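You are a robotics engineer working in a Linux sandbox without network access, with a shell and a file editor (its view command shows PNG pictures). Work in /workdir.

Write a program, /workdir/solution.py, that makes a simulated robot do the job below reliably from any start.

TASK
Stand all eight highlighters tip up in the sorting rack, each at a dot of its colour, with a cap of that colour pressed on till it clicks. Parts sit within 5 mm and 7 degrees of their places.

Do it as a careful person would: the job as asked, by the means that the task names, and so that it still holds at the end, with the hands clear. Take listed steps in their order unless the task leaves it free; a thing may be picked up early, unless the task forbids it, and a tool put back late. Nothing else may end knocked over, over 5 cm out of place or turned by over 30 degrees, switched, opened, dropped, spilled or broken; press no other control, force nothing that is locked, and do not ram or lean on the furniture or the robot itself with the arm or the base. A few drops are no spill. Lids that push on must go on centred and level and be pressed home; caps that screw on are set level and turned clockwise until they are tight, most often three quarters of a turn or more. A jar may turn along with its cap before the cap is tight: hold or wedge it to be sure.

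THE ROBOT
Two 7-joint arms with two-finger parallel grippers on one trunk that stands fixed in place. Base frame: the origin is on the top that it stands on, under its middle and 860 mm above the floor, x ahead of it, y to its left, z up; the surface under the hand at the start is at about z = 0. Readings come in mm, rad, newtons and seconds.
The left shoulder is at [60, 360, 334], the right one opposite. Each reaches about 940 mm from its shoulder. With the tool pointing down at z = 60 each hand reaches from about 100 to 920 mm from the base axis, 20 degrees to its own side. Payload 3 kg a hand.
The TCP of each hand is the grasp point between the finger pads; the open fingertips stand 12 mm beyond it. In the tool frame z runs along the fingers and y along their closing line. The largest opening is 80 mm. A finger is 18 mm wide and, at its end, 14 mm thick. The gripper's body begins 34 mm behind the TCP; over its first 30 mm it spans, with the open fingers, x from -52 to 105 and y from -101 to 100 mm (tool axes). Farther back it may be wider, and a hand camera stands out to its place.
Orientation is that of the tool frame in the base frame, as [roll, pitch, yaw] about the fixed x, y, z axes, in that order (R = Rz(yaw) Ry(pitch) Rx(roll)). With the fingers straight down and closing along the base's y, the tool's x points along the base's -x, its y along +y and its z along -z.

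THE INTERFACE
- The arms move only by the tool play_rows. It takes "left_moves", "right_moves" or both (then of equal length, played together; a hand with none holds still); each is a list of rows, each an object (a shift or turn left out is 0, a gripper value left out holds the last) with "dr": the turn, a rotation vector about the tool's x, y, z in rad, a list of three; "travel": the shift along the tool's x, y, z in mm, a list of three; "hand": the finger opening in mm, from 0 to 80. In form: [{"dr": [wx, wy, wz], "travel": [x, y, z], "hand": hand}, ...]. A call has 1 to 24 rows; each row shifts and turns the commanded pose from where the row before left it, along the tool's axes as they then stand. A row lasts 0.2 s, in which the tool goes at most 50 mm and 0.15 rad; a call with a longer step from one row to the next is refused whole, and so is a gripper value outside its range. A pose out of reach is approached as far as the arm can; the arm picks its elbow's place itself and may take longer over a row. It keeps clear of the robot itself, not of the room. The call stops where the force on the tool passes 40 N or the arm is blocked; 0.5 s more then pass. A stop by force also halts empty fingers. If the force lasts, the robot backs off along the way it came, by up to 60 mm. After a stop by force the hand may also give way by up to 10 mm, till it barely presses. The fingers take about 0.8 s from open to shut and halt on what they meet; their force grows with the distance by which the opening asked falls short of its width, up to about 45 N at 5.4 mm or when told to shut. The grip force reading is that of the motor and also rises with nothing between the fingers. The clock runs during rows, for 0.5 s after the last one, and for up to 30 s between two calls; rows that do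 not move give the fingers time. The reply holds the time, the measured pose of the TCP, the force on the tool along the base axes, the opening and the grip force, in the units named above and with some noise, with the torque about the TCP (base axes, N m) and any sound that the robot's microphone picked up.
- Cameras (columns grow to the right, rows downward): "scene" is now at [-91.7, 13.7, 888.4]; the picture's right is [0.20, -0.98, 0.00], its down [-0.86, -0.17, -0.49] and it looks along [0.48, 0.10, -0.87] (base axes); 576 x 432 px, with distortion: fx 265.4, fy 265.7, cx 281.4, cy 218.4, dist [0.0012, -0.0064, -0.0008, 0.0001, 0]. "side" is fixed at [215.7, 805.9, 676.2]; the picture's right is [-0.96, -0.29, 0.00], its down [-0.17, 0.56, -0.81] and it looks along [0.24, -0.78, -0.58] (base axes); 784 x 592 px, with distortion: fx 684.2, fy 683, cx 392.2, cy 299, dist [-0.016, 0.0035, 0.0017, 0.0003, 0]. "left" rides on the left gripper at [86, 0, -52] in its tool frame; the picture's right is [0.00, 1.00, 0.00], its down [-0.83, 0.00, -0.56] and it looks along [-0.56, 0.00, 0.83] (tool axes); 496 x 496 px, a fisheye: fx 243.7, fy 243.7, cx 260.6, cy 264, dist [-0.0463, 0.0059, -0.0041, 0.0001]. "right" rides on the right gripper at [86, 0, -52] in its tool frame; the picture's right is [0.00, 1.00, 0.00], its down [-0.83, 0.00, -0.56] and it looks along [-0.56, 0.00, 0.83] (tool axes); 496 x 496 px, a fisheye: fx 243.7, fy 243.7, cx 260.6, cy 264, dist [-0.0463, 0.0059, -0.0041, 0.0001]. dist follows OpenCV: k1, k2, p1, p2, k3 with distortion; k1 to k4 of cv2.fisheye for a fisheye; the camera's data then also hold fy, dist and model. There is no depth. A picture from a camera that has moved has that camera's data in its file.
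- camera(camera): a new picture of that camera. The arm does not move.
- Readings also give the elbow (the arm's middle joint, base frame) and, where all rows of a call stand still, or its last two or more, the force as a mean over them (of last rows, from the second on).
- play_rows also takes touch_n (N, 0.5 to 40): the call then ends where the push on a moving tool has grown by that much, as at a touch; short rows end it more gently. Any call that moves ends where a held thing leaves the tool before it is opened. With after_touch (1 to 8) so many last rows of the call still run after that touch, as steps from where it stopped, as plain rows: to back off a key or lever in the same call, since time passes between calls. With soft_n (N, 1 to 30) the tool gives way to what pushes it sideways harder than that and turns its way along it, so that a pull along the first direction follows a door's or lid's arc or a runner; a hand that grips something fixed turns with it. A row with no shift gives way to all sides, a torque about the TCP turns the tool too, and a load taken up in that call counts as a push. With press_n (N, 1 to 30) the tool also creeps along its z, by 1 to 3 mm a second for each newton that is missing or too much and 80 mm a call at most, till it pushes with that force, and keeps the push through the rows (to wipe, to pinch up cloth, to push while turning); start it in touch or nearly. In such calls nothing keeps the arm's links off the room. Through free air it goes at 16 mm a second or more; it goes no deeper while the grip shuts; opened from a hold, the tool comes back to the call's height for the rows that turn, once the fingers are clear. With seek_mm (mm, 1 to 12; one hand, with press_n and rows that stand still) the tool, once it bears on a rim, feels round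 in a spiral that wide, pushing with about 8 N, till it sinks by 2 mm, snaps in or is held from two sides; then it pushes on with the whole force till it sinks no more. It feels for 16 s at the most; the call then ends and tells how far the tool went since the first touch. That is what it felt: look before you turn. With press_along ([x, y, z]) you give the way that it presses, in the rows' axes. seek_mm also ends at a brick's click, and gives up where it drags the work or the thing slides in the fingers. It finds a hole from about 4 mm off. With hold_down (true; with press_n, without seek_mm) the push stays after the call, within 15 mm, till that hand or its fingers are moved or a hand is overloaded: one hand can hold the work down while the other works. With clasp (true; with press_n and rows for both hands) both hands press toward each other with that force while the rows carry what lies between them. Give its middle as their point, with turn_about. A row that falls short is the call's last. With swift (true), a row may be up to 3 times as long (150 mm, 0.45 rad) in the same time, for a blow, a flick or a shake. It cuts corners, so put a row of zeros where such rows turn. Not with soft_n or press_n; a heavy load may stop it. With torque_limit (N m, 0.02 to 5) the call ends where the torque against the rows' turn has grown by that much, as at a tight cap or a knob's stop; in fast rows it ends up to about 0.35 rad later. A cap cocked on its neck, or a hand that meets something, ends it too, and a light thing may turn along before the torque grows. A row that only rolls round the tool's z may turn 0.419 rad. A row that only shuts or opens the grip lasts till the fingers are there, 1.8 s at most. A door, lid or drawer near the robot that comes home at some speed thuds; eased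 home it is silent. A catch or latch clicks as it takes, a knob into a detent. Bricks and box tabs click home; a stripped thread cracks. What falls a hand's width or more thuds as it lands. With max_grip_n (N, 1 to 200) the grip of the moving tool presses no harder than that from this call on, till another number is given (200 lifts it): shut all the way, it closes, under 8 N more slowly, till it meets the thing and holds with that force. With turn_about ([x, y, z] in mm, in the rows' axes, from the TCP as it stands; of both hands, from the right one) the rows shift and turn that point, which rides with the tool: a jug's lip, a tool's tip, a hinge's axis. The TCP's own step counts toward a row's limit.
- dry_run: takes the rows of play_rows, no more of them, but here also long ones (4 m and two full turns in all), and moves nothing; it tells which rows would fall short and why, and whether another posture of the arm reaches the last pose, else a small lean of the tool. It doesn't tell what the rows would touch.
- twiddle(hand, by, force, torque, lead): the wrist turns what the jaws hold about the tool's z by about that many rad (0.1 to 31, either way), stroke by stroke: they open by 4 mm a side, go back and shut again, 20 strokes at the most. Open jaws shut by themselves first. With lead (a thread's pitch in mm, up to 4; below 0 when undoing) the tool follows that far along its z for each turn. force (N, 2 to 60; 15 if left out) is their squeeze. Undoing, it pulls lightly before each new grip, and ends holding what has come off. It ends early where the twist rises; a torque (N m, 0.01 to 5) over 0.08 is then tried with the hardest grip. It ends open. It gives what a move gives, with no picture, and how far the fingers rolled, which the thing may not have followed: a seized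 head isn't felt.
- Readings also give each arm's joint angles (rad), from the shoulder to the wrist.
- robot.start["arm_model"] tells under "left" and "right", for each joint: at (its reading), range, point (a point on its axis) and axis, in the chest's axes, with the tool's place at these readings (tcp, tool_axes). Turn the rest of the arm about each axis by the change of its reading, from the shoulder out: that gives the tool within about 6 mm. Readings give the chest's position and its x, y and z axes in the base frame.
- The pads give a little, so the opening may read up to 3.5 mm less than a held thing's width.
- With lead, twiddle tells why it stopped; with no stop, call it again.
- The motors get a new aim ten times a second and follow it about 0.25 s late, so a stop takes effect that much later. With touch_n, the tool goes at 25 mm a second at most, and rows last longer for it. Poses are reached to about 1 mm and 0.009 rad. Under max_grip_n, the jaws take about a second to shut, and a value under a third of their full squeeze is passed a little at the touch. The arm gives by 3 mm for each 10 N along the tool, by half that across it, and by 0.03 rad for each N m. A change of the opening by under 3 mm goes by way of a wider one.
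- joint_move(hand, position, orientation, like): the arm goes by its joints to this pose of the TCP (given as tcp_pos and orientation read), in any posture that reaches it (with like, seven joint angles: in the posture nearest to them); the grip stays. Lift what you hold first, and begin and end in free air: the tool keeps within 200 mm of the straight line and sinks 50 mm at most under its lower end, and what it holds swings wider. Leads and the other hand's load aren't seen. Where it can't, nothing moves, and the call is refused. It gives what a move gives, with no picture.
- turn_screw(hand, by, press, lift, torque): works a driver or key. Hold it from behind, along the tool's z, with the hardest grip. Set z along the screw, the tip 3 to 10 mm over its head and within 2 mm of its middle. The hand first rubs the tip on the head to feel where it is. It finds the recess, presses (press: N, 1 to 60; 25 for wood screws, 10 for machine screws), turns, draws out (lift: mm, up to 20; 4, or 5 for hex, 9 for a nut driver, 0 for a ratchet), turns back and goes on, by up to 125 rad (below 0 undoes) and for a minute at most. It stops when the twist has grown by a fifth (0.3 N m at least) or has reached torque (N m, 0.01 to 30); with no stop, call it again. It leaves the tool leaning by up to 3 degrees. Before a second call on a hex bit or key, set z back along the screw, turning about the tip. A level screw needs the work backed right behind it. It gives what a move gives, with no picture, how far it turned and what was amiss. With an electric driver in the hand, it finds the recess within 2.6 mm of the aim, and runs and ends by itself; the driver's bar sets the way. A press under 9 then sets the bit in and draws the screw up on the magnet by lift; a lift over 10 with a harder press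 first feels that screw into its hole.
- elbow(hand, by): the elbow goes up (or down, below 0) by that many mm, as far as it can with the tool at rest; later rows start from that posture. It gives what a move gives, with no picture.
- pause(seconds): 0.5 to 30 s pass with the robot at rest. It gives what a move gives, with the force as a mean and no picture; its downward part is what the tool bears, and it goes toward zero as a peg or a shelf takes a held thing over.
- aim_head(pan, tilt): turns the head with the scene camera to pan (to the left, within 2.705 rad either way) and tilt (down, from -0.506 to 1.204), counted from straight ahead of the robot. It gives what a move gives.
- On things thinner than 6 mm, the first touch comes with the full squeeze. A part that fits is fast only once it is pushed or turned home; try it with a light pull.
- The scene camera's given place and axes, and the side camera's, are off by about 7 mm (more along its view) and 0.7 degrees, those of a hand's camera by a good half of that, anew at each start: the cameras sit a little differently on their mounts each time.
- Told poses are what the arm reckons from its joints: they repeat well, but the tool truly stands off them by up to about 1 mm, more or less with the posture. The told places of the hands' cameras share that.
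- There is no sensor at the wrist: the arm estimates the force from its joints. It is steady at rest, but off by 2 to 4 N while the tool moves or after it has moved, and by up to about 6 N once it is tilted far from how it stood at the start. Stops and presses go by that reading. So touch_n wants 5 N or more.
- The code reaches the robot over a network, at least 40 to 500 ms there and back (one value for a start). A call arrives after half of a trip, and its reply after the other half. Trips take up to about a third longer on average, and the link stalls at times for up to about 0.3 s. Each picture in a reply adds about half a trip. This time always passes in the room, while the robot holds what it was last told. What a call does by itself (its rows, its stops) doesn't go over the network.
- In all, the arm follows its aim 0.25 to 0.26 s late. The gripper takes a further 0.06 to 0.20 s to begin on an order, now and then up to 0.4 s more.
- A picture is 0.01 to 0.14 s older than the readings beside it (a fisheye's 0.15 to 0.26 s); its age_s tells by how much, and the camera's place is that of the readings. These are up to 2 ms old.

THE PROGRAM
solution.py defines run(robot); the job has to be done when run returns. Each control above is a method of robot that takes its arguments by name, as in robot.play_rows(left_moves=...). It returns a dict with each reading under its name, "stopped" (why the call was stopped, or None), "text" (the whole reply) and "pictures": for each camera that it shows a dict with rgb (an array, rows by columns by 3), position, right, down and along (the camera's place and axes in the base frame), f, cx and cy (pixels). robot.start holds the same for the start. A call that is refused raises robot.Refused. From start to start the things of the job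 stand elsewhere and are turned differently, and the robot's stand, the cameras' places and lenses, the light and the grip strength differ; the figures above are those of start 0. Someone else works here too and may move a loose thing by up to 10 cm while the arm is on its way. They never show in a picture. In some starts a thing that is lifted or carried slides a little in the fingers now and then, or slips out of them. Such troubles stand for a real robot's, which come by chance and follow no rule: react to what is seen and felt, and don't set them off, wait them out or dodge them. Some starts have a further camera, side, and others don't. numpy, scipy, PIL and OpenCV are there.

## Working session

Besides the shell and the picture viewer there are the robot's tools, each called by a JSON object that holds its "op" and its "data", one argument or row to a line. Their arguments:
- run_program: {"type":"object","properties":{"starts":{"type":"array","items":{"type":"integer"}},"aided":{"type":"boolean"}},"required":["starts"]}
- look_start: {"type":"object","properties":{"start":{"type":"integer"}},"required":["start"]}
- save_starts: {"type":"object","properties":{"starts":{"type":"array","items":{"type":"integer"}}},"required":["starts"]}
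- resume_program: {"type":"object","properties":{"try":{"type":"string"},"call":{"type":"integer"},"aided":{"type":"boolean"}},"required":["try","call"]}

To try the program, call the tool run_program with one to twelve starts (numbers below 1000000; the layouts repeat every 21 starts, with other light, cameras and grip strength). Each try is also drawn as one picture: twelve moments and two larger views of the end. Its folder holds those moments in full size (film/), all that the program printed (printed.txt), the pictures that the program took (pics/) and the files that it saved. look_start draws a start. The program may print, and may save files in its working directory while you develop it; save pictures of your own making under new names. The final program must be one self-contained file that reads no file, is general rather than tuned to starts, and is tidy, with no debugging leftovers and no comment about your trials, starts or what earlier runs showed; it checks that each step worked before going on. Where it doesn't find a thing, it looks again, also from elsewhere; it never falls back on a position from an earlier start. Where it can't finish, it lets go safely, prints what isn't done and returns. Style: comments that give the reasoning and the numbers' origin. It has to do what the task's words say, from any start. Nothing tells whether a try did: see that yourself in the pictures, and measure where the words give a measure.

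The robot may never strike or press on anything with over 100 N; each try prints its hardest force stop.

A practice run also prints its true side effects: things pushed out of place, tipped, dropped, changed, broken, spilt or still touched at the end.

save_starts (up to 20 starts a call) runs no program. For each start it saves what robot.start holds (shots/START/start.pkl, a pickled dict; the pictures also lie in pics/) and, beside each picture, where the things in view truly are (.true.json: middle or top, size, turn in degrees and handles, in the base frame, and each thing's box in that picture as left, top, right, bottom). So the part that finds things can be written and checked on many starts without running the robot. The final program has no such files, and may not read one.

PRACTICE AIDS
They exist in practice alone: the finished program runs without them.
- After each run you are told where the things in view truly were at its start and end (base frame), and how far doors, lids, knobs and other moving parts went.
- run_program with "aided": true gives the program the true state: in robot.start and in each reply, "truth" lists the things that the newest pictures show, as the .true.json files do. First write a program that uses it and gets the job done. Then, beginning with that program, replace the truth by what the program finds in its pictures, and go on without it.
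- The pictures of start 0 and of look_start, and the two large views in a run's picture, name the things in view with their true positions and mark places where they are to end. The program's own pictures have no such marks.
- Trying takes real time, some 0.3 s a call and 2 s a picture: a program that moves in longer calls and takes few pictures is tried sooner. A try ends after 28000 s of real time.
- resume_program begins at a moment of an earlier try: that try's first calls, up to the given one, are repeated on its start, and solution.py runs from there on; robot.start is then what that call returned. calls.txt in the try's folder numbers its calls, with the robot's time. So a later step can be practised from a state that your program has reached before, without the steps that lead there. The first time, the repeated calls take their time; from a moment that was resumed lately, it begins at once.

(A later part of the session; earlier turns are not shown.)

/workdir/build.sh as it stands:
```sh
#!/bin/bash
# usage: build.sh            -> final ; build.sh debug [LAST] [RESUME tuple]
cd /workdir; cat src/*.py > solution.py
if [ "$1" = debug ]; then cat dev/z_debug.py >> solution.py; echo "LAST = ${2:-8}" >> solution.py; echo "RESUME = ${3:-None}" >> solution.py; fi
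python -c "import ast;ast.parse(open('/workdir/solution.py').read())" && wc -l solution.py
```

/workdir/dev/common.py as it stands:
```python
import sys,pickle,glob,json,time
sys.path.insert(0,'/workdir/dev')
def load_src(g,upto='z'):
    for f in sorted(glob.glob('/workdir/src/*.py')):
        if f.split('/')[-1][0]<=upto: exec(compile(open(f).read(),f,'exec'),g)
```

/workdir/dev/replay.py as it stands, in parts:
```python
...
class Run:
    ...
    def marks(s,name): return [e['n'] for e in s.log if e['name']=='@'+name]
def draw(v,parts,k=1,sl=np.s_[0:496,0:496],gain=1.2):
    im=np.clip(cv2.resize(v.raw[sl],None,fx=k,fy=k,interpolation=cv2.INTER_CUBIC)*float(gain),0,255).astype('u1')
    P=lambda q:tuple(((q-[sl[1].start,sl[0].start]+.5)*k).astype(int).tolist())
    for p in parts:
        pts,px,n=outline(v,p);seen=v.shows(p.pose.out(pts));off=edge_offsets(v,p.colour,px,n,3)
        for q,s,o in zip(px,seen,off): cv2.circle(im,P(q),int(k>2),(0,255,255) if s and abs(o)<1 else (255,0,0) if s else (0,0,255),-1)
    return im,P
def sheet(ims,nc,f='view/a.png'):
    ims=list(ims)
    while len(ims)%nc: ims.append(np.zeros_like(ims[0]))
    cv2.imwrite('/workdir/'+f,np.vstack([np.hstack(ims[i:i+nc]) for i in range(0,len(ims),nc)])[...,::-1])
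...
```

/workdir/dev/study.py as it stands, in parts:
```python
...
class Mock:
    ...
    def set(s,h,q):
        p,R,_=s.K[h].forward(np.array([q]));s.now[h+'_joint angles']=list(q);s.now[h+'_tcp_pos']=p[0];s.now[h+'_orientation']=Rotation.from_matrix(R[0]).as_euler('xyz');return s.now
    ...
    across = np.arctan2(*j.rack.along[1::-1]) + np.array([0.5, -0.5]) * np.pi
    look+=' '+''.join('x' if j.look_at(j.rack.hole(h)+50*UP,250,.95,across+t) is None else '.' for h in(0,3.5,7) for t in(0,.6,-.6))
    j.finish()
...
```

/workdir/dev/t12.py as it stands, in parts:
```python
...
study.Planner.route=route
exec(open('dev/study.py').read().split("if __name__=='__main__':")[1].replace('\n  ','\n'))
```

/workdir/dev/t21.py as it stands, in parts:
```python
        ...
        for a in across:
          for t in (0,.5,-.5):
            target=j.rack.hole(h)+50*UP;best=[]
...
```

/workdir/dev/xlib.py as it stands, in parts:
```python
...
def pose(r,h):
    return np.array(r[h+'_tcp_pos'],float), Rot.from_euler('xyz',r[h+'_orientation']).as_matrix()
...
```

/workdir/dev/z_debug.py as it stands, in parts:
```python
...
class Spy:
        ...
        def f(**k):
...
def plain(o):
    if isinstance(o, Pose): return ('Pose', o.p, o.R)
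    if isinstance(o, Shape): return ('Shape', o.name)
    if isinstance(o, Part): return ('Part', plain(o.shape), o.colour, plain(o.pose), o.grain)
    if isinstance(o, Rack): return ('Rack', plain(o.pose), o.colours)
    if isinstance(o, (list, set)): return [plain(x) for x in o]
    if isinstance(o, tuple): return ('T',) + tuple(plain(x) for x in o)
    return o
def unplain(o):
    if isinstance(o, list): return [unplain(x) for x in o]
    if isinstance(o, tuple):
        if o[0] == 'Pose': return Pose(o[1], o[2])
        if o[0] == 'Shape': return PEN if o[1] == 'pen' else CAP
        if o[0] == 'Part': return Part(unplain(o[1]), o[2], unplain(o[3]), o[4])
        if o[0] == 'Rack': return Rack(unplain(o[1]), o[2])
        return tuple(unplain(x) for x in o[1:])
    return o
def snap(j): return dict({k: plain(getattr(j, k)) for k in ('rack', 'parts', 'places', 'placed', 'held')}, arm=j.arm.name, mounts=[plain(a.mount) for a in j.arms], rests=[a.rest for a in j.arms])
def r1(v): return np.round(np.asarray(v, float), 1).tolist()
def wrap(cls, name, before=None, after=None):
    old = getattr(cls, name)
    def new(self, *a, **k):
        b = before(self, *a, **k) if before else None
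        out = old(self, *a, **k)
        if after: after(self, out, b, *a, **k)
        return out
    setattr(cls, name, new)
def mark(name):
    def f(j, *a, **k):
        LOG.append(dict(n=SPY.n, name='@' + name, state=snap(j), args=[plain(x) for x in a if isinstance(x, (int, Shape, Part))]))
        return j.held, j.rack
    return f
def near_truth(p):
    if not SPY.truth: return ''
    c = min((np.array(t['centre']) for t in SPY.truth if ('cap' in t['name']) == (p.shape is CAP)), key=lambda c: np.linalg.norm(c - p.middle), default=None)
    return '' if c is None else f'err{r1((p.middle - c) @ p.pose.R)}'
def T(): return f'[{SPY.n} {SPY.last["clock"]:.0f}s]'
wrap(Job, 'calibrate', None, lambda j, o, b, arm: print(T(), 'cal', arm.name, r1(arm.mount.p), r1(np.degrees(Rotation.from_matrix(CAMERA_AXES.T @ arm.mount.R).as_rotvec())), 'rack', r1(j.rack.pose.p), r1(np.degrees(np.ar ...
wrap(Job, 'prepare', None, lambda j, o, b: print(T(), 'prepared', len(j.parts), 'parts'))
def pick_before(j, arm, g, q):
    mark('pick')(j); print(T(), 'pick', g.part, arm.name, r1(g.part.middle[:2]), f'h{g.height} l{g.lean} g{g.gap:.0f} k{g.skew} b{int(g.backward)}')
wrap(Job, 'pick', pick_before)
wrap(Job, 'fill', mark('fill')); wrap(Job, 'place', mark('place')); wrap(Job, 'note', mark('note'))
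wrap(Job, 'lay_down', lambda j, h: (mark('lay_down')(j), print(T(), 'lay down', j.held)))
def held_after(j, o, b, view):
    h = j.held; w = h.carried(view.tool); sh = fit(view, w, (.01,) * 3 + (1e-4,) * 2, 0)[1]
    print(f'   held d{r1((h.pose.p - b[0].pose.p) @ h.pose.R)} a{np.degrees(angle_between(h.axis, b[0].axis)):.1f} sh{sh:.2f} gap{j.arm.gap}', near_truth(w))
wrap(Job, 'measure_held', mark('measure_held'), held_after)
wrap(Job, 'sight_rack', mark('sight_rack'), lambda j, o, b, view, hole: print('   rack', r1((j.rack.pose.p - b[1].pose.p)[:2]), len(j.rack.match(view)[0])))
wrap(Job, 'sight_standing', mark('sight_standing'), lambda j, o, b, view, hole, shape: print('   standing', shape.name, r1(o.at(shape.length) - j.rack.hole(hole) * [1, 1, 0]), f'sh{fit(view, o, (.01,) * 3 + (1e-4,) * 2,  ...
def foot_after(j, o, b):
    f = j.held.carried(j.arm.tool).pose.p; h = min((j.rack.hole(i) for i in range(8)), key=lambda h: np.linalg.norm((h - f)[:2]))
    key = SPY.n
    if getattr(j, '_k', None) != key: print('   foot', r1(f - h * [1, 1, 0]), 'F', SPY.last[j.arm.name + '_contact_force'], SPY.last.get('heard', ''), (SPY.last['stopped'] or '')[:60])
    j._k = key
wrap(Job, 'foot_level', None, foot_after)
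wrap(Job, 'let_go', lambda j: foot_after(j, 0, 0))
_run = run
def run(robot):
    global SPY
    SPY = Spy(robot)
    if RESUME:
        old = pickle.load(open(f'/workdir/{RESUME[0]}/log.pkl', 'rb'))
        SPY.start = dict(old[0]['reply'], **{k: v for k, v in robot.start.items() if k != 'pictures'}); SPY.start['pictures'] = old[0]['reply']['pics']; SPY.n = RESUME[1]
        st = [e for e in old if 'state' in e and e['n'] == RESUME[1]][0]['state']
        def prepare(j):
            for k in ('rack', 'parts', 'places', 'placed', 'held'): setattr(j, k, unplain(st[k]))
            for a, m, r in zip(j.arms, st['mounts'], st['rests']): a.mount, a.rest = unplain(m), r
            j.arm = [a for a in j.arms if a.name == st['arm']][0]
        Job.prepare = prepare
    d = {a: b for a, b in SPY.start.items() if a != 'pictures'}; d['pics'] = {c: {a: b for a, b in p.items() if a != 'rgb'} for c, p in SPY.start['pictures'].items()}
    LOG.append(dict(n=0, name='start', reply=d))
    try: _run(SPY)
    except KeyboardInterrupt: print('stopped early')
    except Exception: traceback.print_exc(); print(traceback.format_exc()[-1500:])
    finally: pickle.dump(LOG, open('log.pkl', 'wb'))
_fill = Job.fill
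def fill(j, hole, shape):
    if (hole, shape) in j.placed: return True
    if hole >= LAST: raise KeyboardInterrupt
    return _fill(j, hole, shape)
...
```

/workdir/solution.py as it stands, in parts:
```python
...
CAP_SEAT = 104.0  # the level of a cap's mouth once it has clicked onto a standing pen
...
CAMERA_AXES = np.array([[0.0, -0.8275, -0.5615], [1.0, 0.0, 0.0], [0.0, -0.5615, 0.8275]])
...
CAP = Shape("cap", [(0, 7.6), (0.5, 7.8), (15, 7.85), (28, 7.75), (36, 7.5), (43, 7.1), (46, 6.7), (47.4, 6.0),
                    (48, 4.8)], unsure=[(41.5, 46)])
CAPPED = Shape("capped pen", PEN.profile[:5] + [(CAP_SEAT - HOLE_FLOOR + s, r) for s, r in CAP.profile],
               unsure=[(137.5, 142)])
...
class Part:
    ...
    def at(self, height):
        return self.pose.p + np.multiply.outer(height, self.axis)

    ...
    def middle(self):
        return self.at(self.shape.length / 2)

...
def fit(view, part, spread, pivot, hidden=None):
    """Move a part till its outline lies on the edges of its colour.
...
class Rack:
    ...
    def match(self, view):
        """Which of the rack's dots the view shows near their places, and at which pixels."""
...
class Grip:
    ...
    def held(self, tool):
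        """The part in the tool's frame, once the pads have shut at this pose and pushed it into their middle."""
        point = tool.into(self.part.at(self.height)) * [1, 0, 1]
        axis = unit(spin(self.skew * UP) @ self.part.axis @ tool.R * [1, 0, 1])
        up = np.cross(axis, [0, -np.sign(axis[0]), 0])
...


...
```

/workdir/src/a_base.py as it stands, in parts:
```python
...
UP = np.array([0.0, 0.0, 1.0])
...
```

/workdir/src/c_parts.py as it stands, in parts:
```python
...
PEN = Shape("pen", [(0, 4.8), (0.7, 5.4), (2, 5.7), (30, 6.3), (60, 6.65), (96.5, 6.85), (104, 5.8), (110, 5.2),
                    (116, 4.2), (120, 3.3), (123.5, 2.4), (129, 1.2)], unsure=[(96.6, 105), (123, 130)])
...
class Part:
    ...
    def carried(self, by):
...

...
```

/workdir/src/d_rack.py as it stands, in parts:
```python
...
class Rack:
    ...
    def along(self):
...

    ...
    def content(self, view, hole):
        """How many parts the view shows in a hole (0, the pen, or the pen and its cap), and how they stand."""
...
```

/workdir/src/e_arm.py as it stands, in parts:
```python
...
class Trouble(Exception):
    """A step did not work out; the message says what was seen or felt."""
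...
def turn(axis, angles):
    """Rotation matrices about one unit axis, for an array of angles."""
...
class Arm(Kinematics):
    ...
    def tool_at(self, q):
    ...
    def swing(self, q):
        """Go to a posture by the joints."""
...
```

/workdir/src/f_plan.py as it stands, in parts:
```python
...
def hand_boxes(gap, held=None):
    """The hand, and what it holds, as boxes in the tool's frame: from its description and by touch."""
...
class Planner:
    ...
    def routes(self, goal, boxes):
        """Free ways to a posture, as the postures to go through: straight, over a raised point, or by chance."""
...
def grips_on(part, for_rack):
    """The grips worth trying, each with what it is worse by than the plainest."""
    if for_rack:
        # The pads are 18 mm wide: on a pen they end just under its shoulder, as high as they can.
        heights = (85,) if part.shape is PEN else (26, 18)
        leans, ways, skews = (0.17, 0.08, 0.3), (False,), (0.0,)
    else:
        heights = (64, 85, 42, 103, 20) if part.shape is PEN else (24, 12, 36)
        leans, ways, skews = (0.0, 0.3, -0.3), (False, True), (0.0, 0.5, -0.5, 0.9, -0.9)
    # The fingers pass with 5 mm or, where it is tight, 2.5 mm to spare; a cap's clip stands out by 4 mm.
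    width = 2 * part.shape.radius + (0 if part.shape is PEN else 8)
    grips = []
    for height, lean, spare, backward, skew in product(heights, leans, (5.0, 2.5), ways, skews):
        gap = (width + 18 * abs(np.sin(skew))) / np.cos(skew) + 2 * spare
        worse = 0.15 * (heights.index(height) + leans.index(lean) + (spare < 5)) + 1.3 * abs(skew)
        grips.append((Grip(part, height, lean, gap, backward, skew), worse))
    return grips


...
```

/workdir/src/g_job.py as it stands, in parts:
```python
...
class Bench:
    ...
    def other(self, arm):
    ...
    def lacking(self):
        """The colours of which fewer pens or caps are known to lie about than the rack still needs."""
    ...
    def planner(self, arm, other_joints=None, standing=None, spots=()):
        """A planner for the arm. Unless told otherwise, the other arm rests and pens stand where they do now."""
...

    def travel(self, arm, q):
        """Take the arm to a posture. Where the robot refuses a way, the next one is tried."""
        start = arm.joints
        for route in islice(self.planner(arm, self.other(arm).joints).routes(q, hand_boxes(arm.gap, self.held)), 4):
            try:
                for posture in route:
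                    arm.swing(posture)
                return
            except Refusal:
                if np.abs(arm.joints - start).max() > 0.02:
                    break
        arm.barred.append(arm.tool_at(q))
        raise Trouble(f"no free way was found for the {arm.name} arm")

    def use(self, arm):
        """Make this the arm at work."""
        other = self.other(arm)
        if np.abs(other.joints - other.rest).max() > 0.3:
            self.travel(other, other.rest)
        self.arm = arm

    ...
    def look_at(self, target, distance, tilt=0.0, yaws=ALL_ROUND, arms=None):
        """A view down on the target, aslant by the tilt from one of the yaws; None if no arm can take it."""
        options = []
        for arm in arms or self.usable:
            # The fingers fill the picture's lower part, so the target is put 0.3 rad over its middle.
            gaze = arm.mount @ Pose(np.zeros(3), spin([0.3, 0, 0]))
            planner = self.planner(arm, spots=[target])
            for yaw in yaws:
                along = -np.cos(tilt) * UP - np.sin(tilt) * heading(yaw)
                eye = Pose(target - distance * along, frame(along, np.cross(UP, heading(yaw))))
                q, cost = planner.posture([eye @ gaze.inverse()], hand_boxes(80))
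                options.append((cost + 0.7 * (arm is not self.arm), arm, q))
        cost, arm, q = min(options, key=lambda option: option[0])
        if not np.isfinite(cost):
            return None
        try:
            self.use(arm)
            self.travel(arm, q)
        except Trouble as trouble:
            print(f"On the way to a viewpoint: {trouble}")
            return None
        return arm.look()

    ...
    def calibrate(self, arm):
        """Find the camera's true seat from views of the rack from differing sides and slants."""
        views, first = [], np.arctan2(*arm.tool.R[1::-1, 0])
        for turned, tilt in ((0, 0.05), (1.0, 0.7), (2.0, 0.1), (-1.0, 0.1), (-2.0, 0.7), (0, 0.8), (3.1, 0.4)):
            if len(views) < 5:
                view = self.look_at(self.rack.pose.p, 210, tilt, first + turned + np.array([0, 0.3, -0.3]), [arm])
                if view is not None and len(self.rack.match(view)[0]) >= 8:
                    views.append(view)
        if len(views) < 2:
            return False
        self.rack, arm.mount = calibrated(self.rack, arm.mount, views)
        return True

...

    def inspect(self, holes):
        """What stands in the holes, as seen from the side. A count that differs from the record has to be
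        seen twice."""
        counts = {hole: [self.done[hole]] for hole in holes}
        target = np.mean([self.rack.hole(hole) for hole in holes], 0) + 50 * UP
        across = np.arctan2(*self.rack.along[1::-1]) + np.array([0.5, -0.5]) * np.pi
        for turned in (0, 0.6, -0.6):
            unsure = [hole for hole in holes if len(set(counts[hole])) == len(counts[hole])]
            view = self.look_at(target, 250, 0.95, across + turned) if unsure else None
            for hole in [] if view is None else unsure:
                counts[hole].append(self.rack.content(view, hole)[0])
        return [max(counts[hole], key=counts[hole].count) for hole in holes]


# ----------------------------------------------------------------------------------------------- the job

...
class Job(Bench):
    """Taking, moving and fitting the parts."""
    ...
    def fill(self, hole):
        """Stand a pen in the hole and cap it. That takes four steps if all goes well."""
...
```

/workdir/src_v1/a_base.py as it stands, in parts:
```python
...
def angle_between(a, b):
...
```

```bash
cd /workdir && python - <<'E'
import re
p='src/f_plan.py';s=open(p).read()
s=s.replace("""        heights = (64, 85, 42, 103, 20) if part.shape is PEN else (24, 12, 36)
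        leans, ways, skews = (0.0, 0.3, -0.3), (False, True), (0.0, 0.5, -0.5, 0.9, -0.9)
""","""        # Leaning takes the hand's body away from an arm's foot; beyond 0.42 rad the camera nears the table.
        heights = (64, 85, 42, 103, 20) if part.shape is PEN else (24, 12, 36, 5, 42)
        leans, ways, skews = (0.0, 0.3, -0.3, 0.42), (False, True), (0.0, 0.5, -0.5, 0.9, -0.9)
""")
open(p,'w').write(s)
p='src/g_job.py';s=open(p).read()
old=s[s.index("    def travel(self, arm, q):"):s.index("    def use(self, arm):")]
new='''    def try_routes(self, arm, q):
        """Whether the arm got to the posture. Where the robot refuses a way, the next one is tried."""
        start = arm.joints
        for route in islice(self.planner(arm, self.other(arm).joints).routes(q, hand_boxes(arm.gap, self.held)), 4):
            try:
                for posture in route:
                    arm.swing(posture)
                return True
            except Refusal:
                if np.abs(arm.joints - start).max() > 0.02:
                    break
        return False

    def travel(self, arm, q):
        """Take the arm to a posture, if need be by way of its resting place, where it has room to turn."""
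        if not (self.try_routes(arm, q) or self.try_routes(arm, arm.rest) and self.try_routes(arm, q)):
            arm.barred.append(arm.tool_at(q))
            raise Trouble(f"no free way was found for the {arm.name} arm")

'''
s=s.replace(old,new)
old=s[s.index("    def inspect(self, holes):"):s.index("# ----------------------------------------------------------------------------------------------- the job")]
new='''    def inspect(self, holes):
        """What stands in the holes, as seen from the side. A count that differs from the record is checked in
        a further view, if one can be had."""
        counts = {hole: [self.done[hole]] for hole in holes}
        target = np.mean([self.rack.hole(hole) for hole in holes], 0) + 50 * UP
        across = np.arctan2(*self.rack.along[1::-1]) + np.array([0.5, -0.5]) * np.pi
        for turned, tilt in product((0, 0.5, -0.5), (-0.85, -0.65)):
            unsure = [hole for hole in holes if len(set(counts[hole])) == len(counts[hole])]
            view = self.look_at(target, 250, tilt, across + turned) if unsure else None
            for hole in [] if view is None else unsure:
                counts[hole].insert(0, self.rack.content(view, hole)[0])
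        return [max(counts[hole], key=counts[hole].count) for hole in holes]


'''
s=s.replace(old,new)
s=s.replace('''        """A view down on the target, aslant by the tilt from one of the yaws; None if no arm can take it."""''','''        """A view down on the target with the picture's lower edge toward one of the yaws, tilted toward its
        upper edge; None if no arm can take it."""''')
open(p,'w').write(s)
p='dev/study.py';s=open(p).read()
s=s.replace("250,.95,across+t","250,-.85,across+t").replace("(0,.6,-.6)","(0,.5,-.5)")
open(p,'w').write(s)
E
python dev/study.py "[13]"; nproc
```

```text
13 16 ..... ......... 32s jm82 ppL|pcL|ypL|ycL|rpL|rcL|gpR|gcR|ypR|ycR|gpR|gcL|ppR|pcR k0.5 RELAY|pcR|rpR|rcR l0.42 B RELAY|rcL
2
```

```bash
cd /workdir && python - <<'E'
p='dev/z_debug.py';s=open(p).read()
s=s.replace("return PEN if o[1] == 'pen' else CAP","return {'pen': PEN, 'cap': CAP}.get(o[1], CAPPED)")
s=s.replace("'placed'","'done'")
s=s.replace("""    if isinstance(o, (list, set)): return [plain(x) for x in o]""","""    if isinstance(o, (list, set)): return [plain(x) for x in o]""")
a=s.index("wrap(Job, 'calibrate'");b=s.index("def pick_before")
s=s[:a]+'''def angle_between(a, b): return np.arccos(np.clip(a @ b, -1, 1))
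wrap(Job, 'calibrate', None, lambda j, o, b, arm: print(T(), 'cal', o, arm.name, r1(arm.mount.p), r1(np.degrees(Rotation.from_matrix(CAMERA_AXES.T @ arm.mount.R).as_rotvec())), 'rack', r1(j.rack.pose.p[:2]), r1(np.degrees(np.arctan2(*j.rack.along[1::-1])))))
wrap(Job, 'survey', None, lambda j, o, b: print(T(), 'surveyed', len(j.parts), 'parts'))
wrap(Job, 'find_rack', None, lambda j, o, b: print(T(), 'rack found'))
wrap(Job, 'inspect', mark('inspect'), lambda j, o, b, holes: print(T(), 'inspect', list(holes), o))
wrap(Job, 'search', lambda j, near=None: print(T(), 'search', None if near is None else r1(near), j.lacking()))
wrap(Job, 'press_loose_cap', lambda j, h: print(T(), 'press loose cap'))
wrap(Job, 'recover', lambda j: print(T(), 'recover'))
'''+s[b:]
s=s.replace("""print(T(), 'pick', g.part, arm.name, r1(g.part.middle[:2]), f'h{g.height} l{g.lean} g{g.gap:.0f} k{g.skew} b{int(g.backward)}')""","""print(T(), g.part, arm.name[0], np.round(g.part.middle[:2]).astype(int).tolist(), f'h{g.height} l{g.lean} g{g.gap:.0f}' + f' k{g.skew}' * bool(g.skew) + ' B' * g.backward)""")
s=s.replace("wrap(Job, 'lay_down', lambda j, h:","wrap(Job, 'lay_down', lambda j, h=None:")
s=s.replace("""    print(f'   held d{r1((h.pose.p - b[0].pose.p) @ h.pose.R)} a{np.degrees(angle_between(h.axis, b[0].axis)):.1f} sh{sh:.2f} gap{j.arm.gap}', near_truth(w))""",
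"""    d = (h.pose.p - b[0].pose.p) @ h.pose.R; a = np.degrees(angle_between(h.axis, b[0].axis))
    if VERBOSE or np.abs(d).max() > 4 or a > 3 or sh < 0.6: print(f'   held d{r1(d)} a{a:.1f} sh{sh:.2f} gap{j.arm.gap}', near_truth(w))""")
s=s.replace("lambda j, o, b, view, hole: print('   rack', r1((j.rack.pose.p - b[1].pose.p)[:2]), len(j.rack.match(view)[0])))","lambda j, o, b, view, hole: (VERBOSE or np.linalg.norm(j.rack.pose.p - b[1].pose.p) > 2.5) and print('   rack', r1((j.rack.pose.p - b[1].pose.p)[:2]), len(j.rack.match(view)[0])))")
a=s.index("wrap(Job, 'sight_standing'");b=s.index("def foot_after")
s=s[:a]+'''def hole_after(j, o, b, view, hole):
    if o is None: return
    sh = fit(view, o, (.01,) * 3 + (1e-4,) * 2, 0, lambda p: p[..., 2] < 48)[1]
    if VERBOSE or sh < 0.6: print('   standing', o.shape.name, r1(o.at(o.shape.length) - j.rack.hole(hole) * [1, 1, 0]), f'sh{sh:.2f}')
wrap(Job, 'sight_hole', mark('sight_hole'), hole_after)
'''+s[b:]
s=s.replace("""    if getattr(j, '_k', None) != key: print(""","""    fine = SPY.last.get('heard') == 'snap' or (j.held.shape is PEN and f[2] < 14) or (j.held.shape is CAP and f[2] < CAP_SEAT + 6 and not j.link.clicked and j.__dict__.get('_c') != id(j.held))
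    j._c = id(j.held)
    if getattr(j, '_k', None) != key and (VERBOSE or not fine): print(""")
s=s.replace("wrap(Job, 'let_go', lambda j: foot_after(j, 0, 0))\n","wrap(Job, 'let_go', lambda j: VERBOSE and foot_after(j, 0, 0))\n")
s=s.replace("Job.prepare = prepare","Job.survey = prepare")
a=s.index("def fill(j, hole, shape)")
s=s[:a]+'''def fill(j, hole):
    if j.done[hole] == 2: return
    if hole >= LAST or SPY.n > MAXCALLS: raise KeyboardInterrupt
    return _fill(j, hole)
Job.fill = fill
VERBOSE = False
MAXCALLS = 1000
'''
open(p,'w').write(s)
p='src/g_job.py';s=open(p).read()
s=s.replace("((0, 0.05), (1.0, 0.7), (2.0, 0.1), (-1.0, 0.1), (-2.0, 0.7), (0, 0.8), (3.1, 0.4))","((0, 0.05), (1.0, -0.7), (2.0, 0.1), (-1.0, 0.6), (-2.0, -0.7), (0, 0.7), (3.1, 0.3))")
open(p,'w').write(s)
E
./build.sh debug && echo "VERBOSE = True" >> solution.py
```

```text
1638 solution.py
```

{"op": "run_program", "data": {
  "starts": [13],
  "aided": true
}}

```text
start 13: the program ran to its end; ended at 1084 s after 525 calls; force stops 0; side effects: none; picture: runs/015_start13/film.png
truly, at the start (base frame, mm): highlighter middle [416.0, 89.0, 7.0], turned 178.0 degrees; highlighter middle [261.0, 200.0, 7.0], turned 0.0 degrees; highlighter middle [204.0, 86.0, 7.0], turned 179.0 degrees; highlighter middle [332.0, 291.0, 7.0], turned -178.0 degrees; highlighter middle [490.0, 290.0, 7.0], turned 90.0 degrees; highlighter middle [155.0, 239.0, 7.0], turned -7.0 degrees; highlighter middle [298.0, 39.0, 7.0], turned -87.0 degrees; highlighter middle [426.0, 207.0, 7.0], turned -176.0 degrees; highlighter cap middle [368.0, 170.0, 8.0], turned -178.0 degrees; highlighter cap middle [160.0, 30.0, 8.0], turned 3.0 degrees; highlighter cap middle [179.0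, 347.0, 8.0], turned -88.0 degrees; highlighter cap middle [296.0, 200.0, 8.0], turned 5.0 degrees; highlighter cap middle [380.0, 270.0, 8.0], turned -177.0 degrees; highlighter cap middle [425.0, 318.0, 8.0], turned 176.0 degrees; highlighter cap middle [242.0, 307.0, 8.0], turned 6.0 degrees; highlighter cap middle [377.0, 334.0, 8.0], turned -173.0 degrees
truly, at the end (base frame, mm): highlighter middle [429.0, -219.0, 72.0], turned -92.0 degrees; highlighter middle [429.0, -186.0, 72.0], turned -10.0 degrees; highlighter middle [430.0, 19.0, 72.0], turned -128.0 degrees; highlighter middle [429.0, -49.0, 72.0], turned -6.0 degrees; highlighter middle [430.0, -84.0, 72.0], turned -90.0 degrees; highlighter middle [429.0, -116.0, 72.0], turned -10.0 degrees; highlighter middle [430.0, -15.0, 72.0], turned 24.0 degrees; highlighter middle [429.0, -151.0, 72.0], turned -5.0 degrees; highlighter cap middle [426.0, -219.0, 128.0], turned -94.0 degrees; highlighter cap middle [427.0, -84.0, 128.0], turned -71.0 degrees; highlighter cap middle [429.0, 17.0, 128.0], turned -8.0 degrees; highlighter cap middle [427.0, -49.0, 128.0], turned -92.0 degrees; highlighter cap middle [426.0, -186.0, 128.0], turned -92.0 degrees; highlighter cap middle [427.0, -116.0, 128.0], turned -93.0 degrees; highlighter cap middle [430.0, -17.0, 128.0], turned -7.0 degrees; highlighter cap middle [427.0, -151.0, 128.0], turned -92.0 degrees
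2, 151.3] sh0.73
[419 872s] red pen r [203, 85] h85 l0.08 g24
   held d[-2.4, 0.5, 0.1] a1.6 sh0.91 gap12.2 err[-1.7, 0.3, -1.4]
  REFUSED 432 joint_move it found no way there; nothing moved
  REFUSED 435 joint_move it found no way there; nothing moved
Hole 8: no free way was found for the right arm
[435 901s] recover
Hole 8: the red pen cannot be brought to the hole as it sits in the fingers
[435 901s] recover
Hole 8: the red pen cannot be brought to the hole as it sits in the fingers
[435 901s] recover
[435 901s] lay down red pen
   foot [-165.2, 244.9, 6.0] F [0.7, -1.6, 1.4]  
[445 921s] inspect [7] [0]
[445 921s] search [413.4, -37.2, 298.3] []
[445 921s] red pen l [314, 218] h85 l0.3 g24
   held d[-2.1, 1.2, 0.4] a1.2 sh0.72 gap12.5 err[-1.8, 0.6, -1.2]
   held d[0.5, -0.3, 0.5] a0.2 sh0.78 gap12.5 err[-1.2, 0.3, -1.3]
   rack [-0.5, 0.5] 7
   foot [-0.2, 0.1, 8.3] F [2.2, -3.3, 1.3]  
   standing pen [-0.6, 0.4, 136.8] sh0.92
[465 968s] red cap r [180, 345] h12 l0.42 g34 B
   held d[-1.8, 1.8, 11.0] a42.2 sh1.00 gap18.8 err[1.9, 2.1, 1.1]
[477 992s] lay down red cap
   foot [-94.2, 198.8, 81.8] F [2.4, -2.7, 3.2]  
[484 1006s] red cap l [312, 218] h18 l0.17 g34
Hole 8: the red cap does not lie as it was seen before
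[490 1021s] recover
[491 1026s] search [316.8, 218.2, 114.6] []
[491 1026s] red cap l [389, 241] h18 l0.17 g34
   held d[1.6, -0.2, 2.7] a3.1 sh0.77 gap15.0 err[2.6, -2.0, 2.9]
  REFUSED 501 joint_move it found no way there; nothing moved
  REFUSED 502 joint_move it found no way there; nothing moved
  REFUSED 504 joint_move it found no way there; nothing moved
  REFUSED 505 joint_move it found no way there; nothing moved
  REFUSED 506 joint_move it found no way there; nothing moved
  REFUSED 507 joint_move it found no way there; nothing moved
  REFUSED 508 joint_move it found no way there; nothing moved
Hole 8: no free way was found for the left arm
[508 1047s] recover
  REFUSED 510 joint_move it found no way there; nothing moved
  REFUSED 511 joint_move it found no way there; nothing moved
   held d[-1.4, 0.5, 2.6] a7.0 sh0.87 gap14.8 err[2.3, -1.2, 2.5]
   rack [0.5, -0.3] 8
   standing pen [-0.4, 0.6, 136.6] sh0.92
   foot [-0.4, -0.5, 106.1] F [-0.5, -2.0, 1.6] snap stopped in row 21 (left hand): the force on the tool changed
   standing capped pen [-0.9, 0.3, 151.6] sh0.93
[521 1074s] search [491.1, 231.6, 180.4] []
[524 1079s] inspect [0, 1, 2, 3, 4, 5, 6, 7] [2, 2, 2, 2, 2, 2, 2, 2]
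All eight highlighters stand capped in the rack.
```

```bash
cd /workdir && head -c 9000 runs/015_start13/printed.txt | head -150
```

```text
[7 11s] rack found
[22 42s] cal True right [83.8, 1.8, -51.1] [0.2, 0.1, -0.0] rack [430.1, -100.0] 89.9
[40 77s] cal True left [89.5, 1.8, -57.7] [-0.7, 0.1, 0.1] rack [430.6, -99.8] 89.7
[40 77s] search None ['green', 'purple', 'red', 'yellow']
[51 98s] surveyed 16 parts
[51 98s] purple pen r [416, 89] h85 l0.17 g24
   held d[-2.9, 0.1, 0.7] a1.4 sh0.79 gap12.2 err[-2.2, 0.7, -1.5]
   held d[0.7, 0.2, -0.4] a0.5 sh0.76 gap12.2 err[-1.8, 0.1, -1.2]
   rack [0.6, -0.6] 7
   foot [0.1, -0.2, 8.6] F [-0.4, 2.7, 0.8]  
   standing pen [0.6, -0.1, 136.3] sh0.96
[71 136s] purple cap r [366, 171] h26 l0.17 g34
   held d[-1.4, 2.0, -0.3] a0.8 sh0.85 gap19.4 err[-1.0, 2.5, -0.9]
   held d[1.3, 0.4, -0.5] a0.6 sh0.60 gap19.4 err[-1.8, 2.5, -0.9]
   rack [0.2, -0.4] 3
   standing pen [0.7, 0.0, 136.3] sh0.89
   foot [0.7, 0.7, 102.2] F [0.1, 2.7, 4.8] snap 
   standing capped pen [1.6, -1.8, 151.1] sh0.68
[92 181s] yellow pen r [261, 200] h85 l0.17 g24
   held d[-1.9, 0.9, 0.2] a0.7 sh0.85 gap12.2 err[-1.3, 0.5, -0.7]
   held d[1.2, -0.4, 0.2] a0.2 sh0.85 gap12.2 err[-0.1, 0.6, -0.5]
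   rack [-0.2, -0.0] 9
   foot [-0.9, 0.1, 8.2] F [0.1, 2.5, 1.6]  
   standing pen [0.3, -1.4, 136.4] sh0.89
[112 220s] yellow cap r [378, 270] h26 l0.17 g34
   held d[-1.3, 1.6, 0.2] a1.1 sh0.75 gap19.4 err[-1.1, 2.0, -0.4]
   held d[1.3, 0.6, -0.9] a0.6 sh0.66 gap19.4 err[-1.6, 3.0, -0.8]
   rack [0.0, 0.0] 4
   standing pen [0.3, -1.6, 136.7] sh0.90
   foot [0.0, -0.5, 102.2] F [0.1, 2.8, 5.5] snap 
   standing capped pen [0.7, -1.4, 151.4] sh0.77
[133 265s] red pen l [426, 207] h85 l0.17 g24
   held d[-1.2, 0.5, -0.0] a0.8 sh0.88 gap12.5 err[0.2, 0.4, -0.7]
  REFUSED 145 joint_move it found no way there; nothing moved
   held d[0.7, 0.2, -0.0] a0.4 sh0.89 gap12.5 err[0.9, 0.3, -0.6]
   rack [0.6, -0.6] 10
   foot [0.6, 0.4, 42.9] F [0.5, -0.7, 1.0]  stopped in row 11 (left hand): the force on the tool changed
   foot [-3.2, -1.6, 6.8] F [0.6, -0.5, 10.1]  
   standing pen [-1.4, -1.4, 136.7] sh1.00
[157 330s] red cap l [376, 335] h18 l0.3 g34
   held d[-1.0, 2.0, -0.4] a0.5 sh0.79 gap19.2 err[-0.2, 2.2, -0.0]
   held d[1.2, -0.1, 0.3] a0.7 sh0.75 gap19.4 err[1.0, 2.2, 0.4]
   rack [-2.5, 1.5] 7
   standing pen [-0.7, 0.1, 136.9] sh1.00
   foot [0.2, -0.3, 105.2] F [0.9, -2.1, 3.2] snap stopped in row 21 (left hand): the force on the tool changed
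   standing capped pen [-0.1, -0.8, 151.7] sh1.00
[176 372s] green pen r [155, 239] h85 l0.3 g24
   held d[-2.2, 0.5, -0.0] a0.5 sh0.89 gap12.5 err[-2.0, 0.7, -0.0]
   held d[-0.0, 0.3, -0.3] a0.3 sh0.74 gap12.5 err[-2.2, 0.5, -1.3]
   rack [0.1, -0.9] 11
   foot [-0.3, 0.2, 7.8] F [0.4, 1.3, 1.0]  
   standing pen [0.1, 0.1, 136.0] sh0.90
[198 418s] green cap l [423, 319] h26 l0.17 g34
   held d[-1.4, 1.7, -0.2] a1.2 sh0.84 gap19.6 err[-0.4, 2.2, -0.5]
   held d[-0.1, -0.1, -1.2] a1.7 sh0.62 gap19.6 err[-0.2, 2.5, -1.5]
   rack [0.0, 1.0] 6
   standing pen [-1.1, -0.7, 136.7] sh0.99
   foot [-0.4, -1.6, 103.3] F [0.9, -0.2, 5.8] snap 
   standing capped pen [-1.0, -1.0, 151.2] sh0.93
[219 464s] yellow pen l [490, 289] h85 l0.3 g24
   held d[-2.0, -0.3, 0.3] a1.4 sh0.88 gap12.2 err[-2.4, 0.4, -0.9]
   held d[1.5, 0.6, 0.6] a0.4 sh0.82 gap12.2 err[0.1, 0.6, -0.9]
   rack [-0.0, -0.0] 12
   foot [0.8, 0.1, 8.7] F [2.2, -0.2, -0.3]  
   standing pen [0.3, 0.8, 136.8] sh0.84
[238 505s] yellow cap r [161, 30] h24 l0.3 g34 B
   held d[0.6, 1.4, -0.2] a1.6 sh0.82 gap19.2 err[0.5, 2.9, -0.0]
[250 531s] lay down yellow cap
   foot [-46.8, 169.1, 7.9] F [0.0, -1.2, 0.5]  
[257 545s] yellow cap r [367, 172] h26 l0.17 g34
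   held d[-1.5, 2.0, -0.2] a0.8 sh0.85 gap19.4 err[-1.1, 2.9, -0.1]
   held d[-0.8, 0.1, -0.7] a0.4 sh0.68 gap19.4 err[-1.8, 2.8, -1.6]
   rack [0.2, -0.8] 6
   standing pen [0.1, 0.4, 136.6] sh0.80
   foot [0.3, 0.6, 102.0] F [-1.1, 2.7, 2.6] snap stopped in row 22 (right hand): the force on the tool change
   standing capped pen [1.6, -0.9, 151.7] sh0.80
[277 587s] green pen r [333, 293] h85 l0.17 g24
   held d[-1.8, -0.1, -0.2] a0.5 sh0.83 gap12.5 err[-2.3, 0.5, -0.7]
   held d[-0.5, 0.6, -0.2] a0.5 sh0.89 gap12.5 err[-1.8, 0.6, -2.0]
   rack [0.2, -0.2] 10
   foot [-1.0, 0.2, 8.2] F [0.2, 2.0, 2.2]  
   standing pen [-2.1, 1.7, 136.3] sh0.62
[298 630s] green cap r [298, 200] h26 l0.17 g34
   held d[-2.3, 2.0, -0.6] a1.0 sh0.65 gap19.6 err[-1.2, 2.4, -0.8]
   held d[-1.1, 0.4, -1.5] a0.6 sh0.60 gap19.4 err[-3.1, 3.4, -1.5]
   rack [-0.0, 0.3] 6
   standing pen [-1.7, 1.0, 136.6] sh0.65
   foot [-1.0, 1.0, 101.6] F [0.1, 1.7, 5.3]  
   foot [-0.3, 1.4, 100.8] F [-1.5, 1.1, 13.8] snap 
   standing capped pen [0.4, -0.9, 151.3] sh0.70
[320 674s] purple pen r [299, 39] h85 l0.17 g24
   held d[-1.0, 0.9, 0.7] a0.7 sh0.81 gap12.3 err[-0.3, 0.6, 0.1]
   held d[-0.1, 0.2, -0.5] a0.1 sh0.81 gap12.3 err[-0.4, 0.1, -0.7]
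   rack [0.1, 0.3] 8
   foot [-0.2, -0.7, 8.8] F [0.7, 1.8, 1.4]  
   standing pen [-0.1, -0.6, 136.0] sh0.81
[340 713s] purple cap r [244, 307] h24 l0.3 g47 k0.5
   held d[-8.1, 0.8, -13.5] a24.9 sh1.00 gap15.2 err[-3.4, 2.0, -7.1]
[351 733s] lay down purple cap
   foot [-133.9, 212.0, 33.3] F [2.7, -3.3, 0.1]  
[358 747s] purple cap r [284, 249] h26 l0.17 g34
   held d[-9.5, 0.2, -20.8] a31.7 sh1.00 gap14.8 err[-6.3, 2.2, -9.3]
   held d[0.2, -0.2, 0.4] a0.9 sh1.00 gap15.0 err[-5.6, 1.3, -9.6]
   rack [-0.6, -0.4] 8
   standing pen [-0.9, 0.5, 136.2] sh0.59
   foot [-0.8, 0.3, 101.1] F [-1.1, 1.5, 0.0]  
   foot [-2.7, 1.3, 83.0] F [-4.5, 3.3, 3.5]  
Hole 7: the cap met no pen
[374 780s] recover
   held d[0.0, -0.3, -0.7] a0.0 sh1.00 gap14.8 err[-6.7, 1.1, -11.0]
   rack [0.0, -0.1] 8
   standing pen [-0.9, 1.4, 136.1] sh0.69
   foot [-0.0, 0.6, 101.0] F [-0.6, 0.5, 0.2]  
   foot [-0.7, 2.7, 86.4] F [-3.0, 3.8, 6.6]  
Hole 7: the cap met no pen
[381 796s] recover
   held d[-0.1, 0.3, -0.4] a0.0 sh1.00 gap14.8 err[-6.0, 1.3, -10.7]
   rack [0.3, 0.5] 9
   standing pen [-1.2, 1.2, 136.2] sh0.84
   foot [-1.1, 1.0, 101.5] F [-0.9, 0.4, 0.7]  
   foot [-1.4, 2.2, 81.3] F [-2.5, 2.1, 0.9]  
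Hole 7: the cap met no pen
[388 812s] recover
[389 814s] lay down purple cap
   foot [-136.3, 215.5, 26.4] F [2.3, -2.8, 0.7]  
[399 833s] inspect [6] [1]
[399 833s] search [419.4, -2.3, 117.6] []
[399 833s] purple cap r [310, 250] h26 l0.17 g34
   held d[-1.5, 0.2, 2.1] a1.8 sh0.68 gap15.0 err[-1.3, 1.8, 1.0]
   held d[0.2, -0.2, -0.3] a0.2 sh0.57 gap15.0 err[-0.8, 1.8, 0.7]
   rack [0.4, -0.1] 6
   standing pen [-0.9, 0.8, 136.1] sh0.90
   foot [-0.2, 1.0, 103.3] F [-1.7, 1.8, 1.1] snap stopped in row 21 (right hand): the force on the tool change
   standing capped pen [2.1, 0.2, 151.3] sh0.73
[419 872s] red pen r [203, 85] h85 l0.08 g24
   held d[-2.4, 0.5, 0.1] a1.6 sh0.91 gap12.2 err[-1.7, 0.3, -1.4]
  REFUSED 432 joint_move it found no way there; nothing moved
  REFUSED 435 joint_move it found no way there; nothing moved
Hole 8: no free way was found for the right arm
[435 901s] recover
Hole 8: the red pen cannot be brought to the hole as it sits in the fingers
[435 901s] recover
Hole 8: the red pen cannot be brought to the hole as it sits in the fingers
[435 901s] recover
[435 901s] lay down red pen
   foot [-165.2, 244.9, 6.0] F [0.7, -1.6, 1.4]  
[445 921s] inspect [7] [0]
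[445 921s] search [413.4, -37.2, 298.3] []
[445 921s] red pen l [314, 218] h85 l0.3 g24
   held d[-2.1, 1.2, 0.4] a1.2 sh0.72 gap12.5 err[-1.8, 0.6, -1.2]
```

View /workdir/runs/015_start13/film.png

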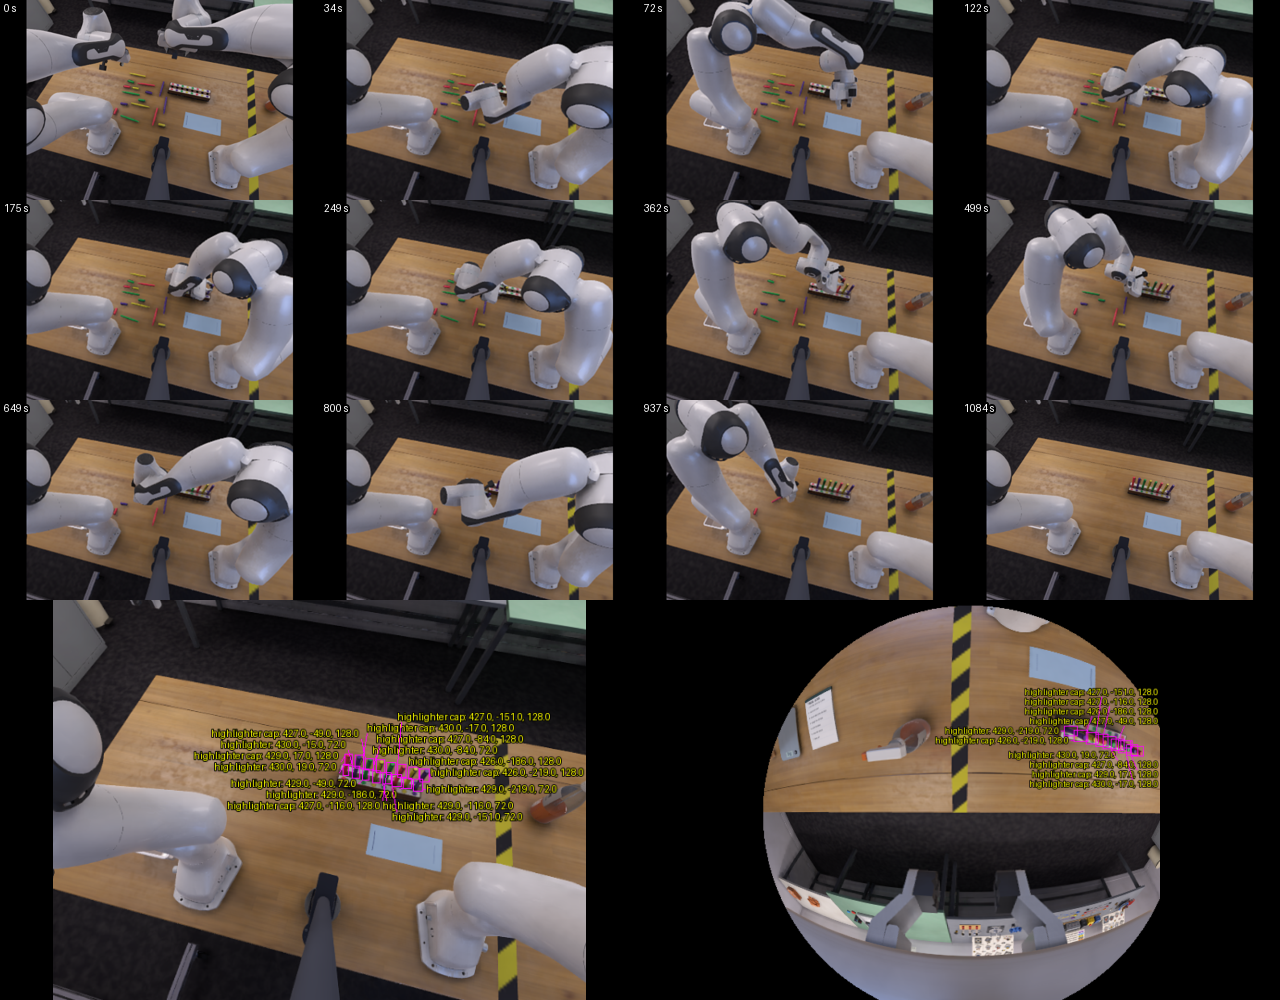

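```bash
cd /workdir && python - <<'E'
import sys;sys.path.insert(0,'dev')
from replay import *
R=Run('015');print(R.marks('measure_held'))
E
python dev/replay.py 015 "[90,131,350,369,372,409,476,500,514]" 2.5 3 "np.s_[200:370,175:345]"
```

```text
[61, 65, 82, 86, 102, 106, 123, 127, 144, 149, 167, 170, 188, 192, 210, 213, 229, 232, 250, 267, 271, 288, 292, 309, 313, 330, 334, 351, 368, 371, 378, 385, 409, 413, 430, 456, 459, 477, 500, 515]
```

View /workdir/view/a.png

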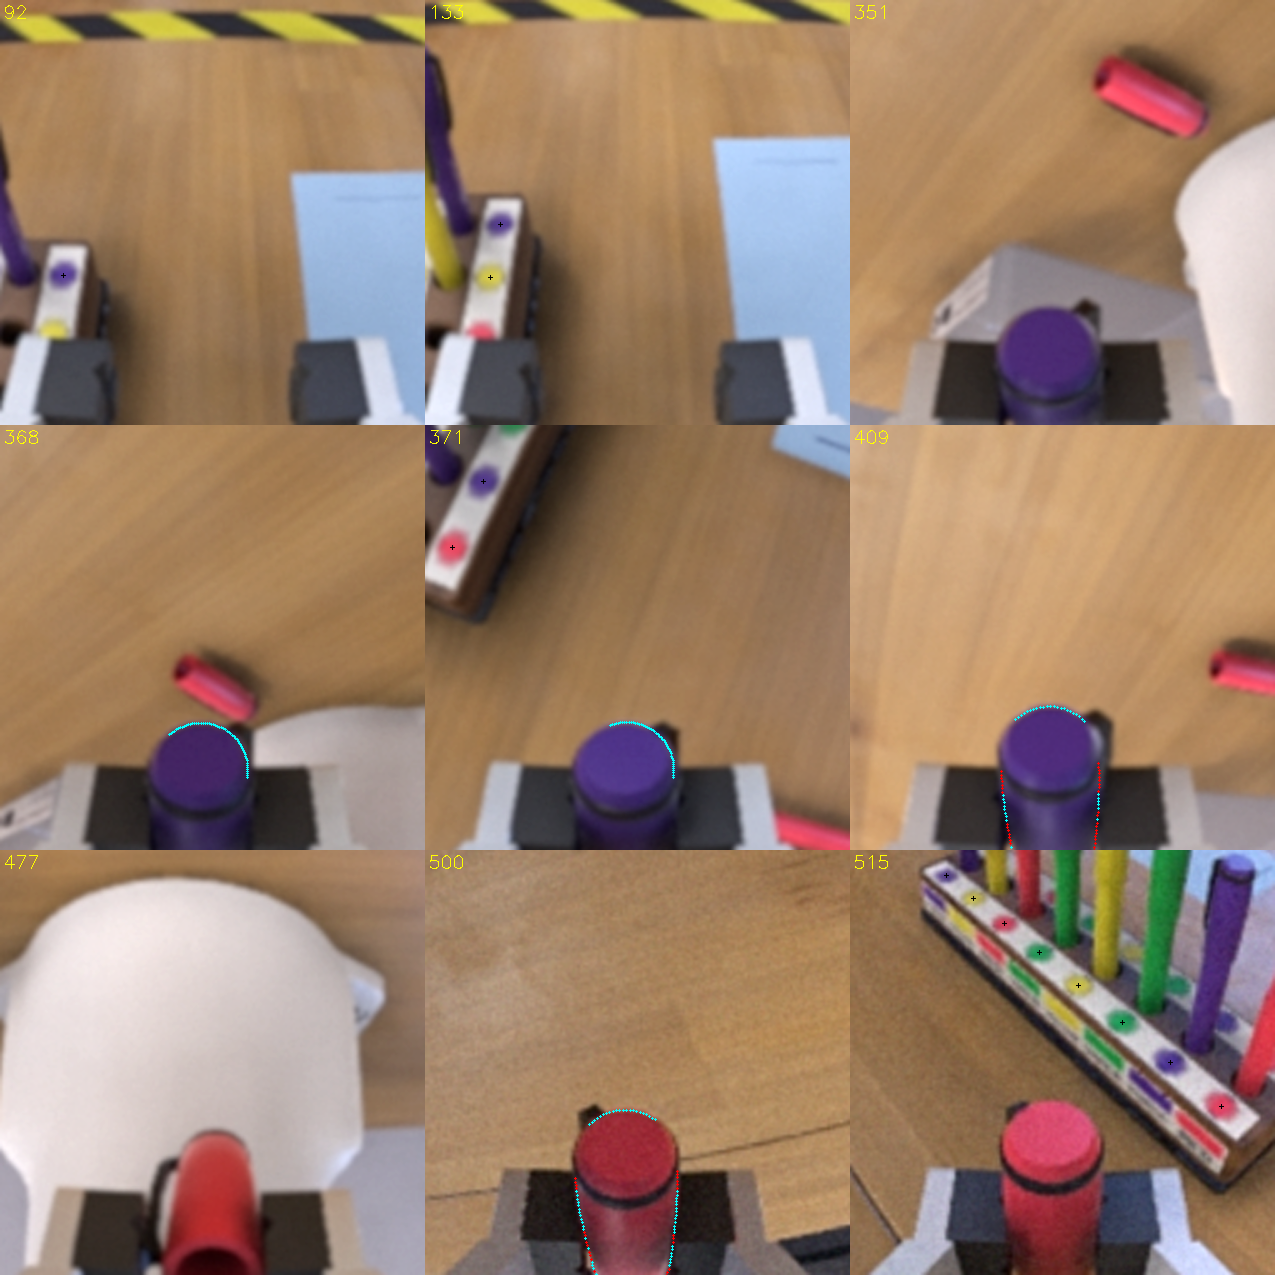

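```bash
cd /workdir && python - <<'E'
import sys;sys.path.insert(0,'dev')
from replay import *
R=Run('015');ims=[]
for n in (61,65,82,127,368,371,477,250):
    v=R.view(n);st=[e for e in R.log if e['name']=='@measure_held' and e['n']==n][0]['state'];h=unplain(st['held'])
    sl=np.s_[170:470,190:330]
    im,P=draw(v,[h.carried(v.tool)],2.2,sl,1.5);m=cv2.resize(v.masks[h.colour][sl],None,fx=2.2,fy=2.2,interpolation=0)
    cs,_=cv2.findContours(m.astype('u1'),cv2.RETR_LIST,cv2.CHAIN_APPROX_NONE);cv2.drawContours(im,cs,-1,(255,255,255),1);ims.append(im)
sheet(ims,4)
E
```

```text
(no output)
```

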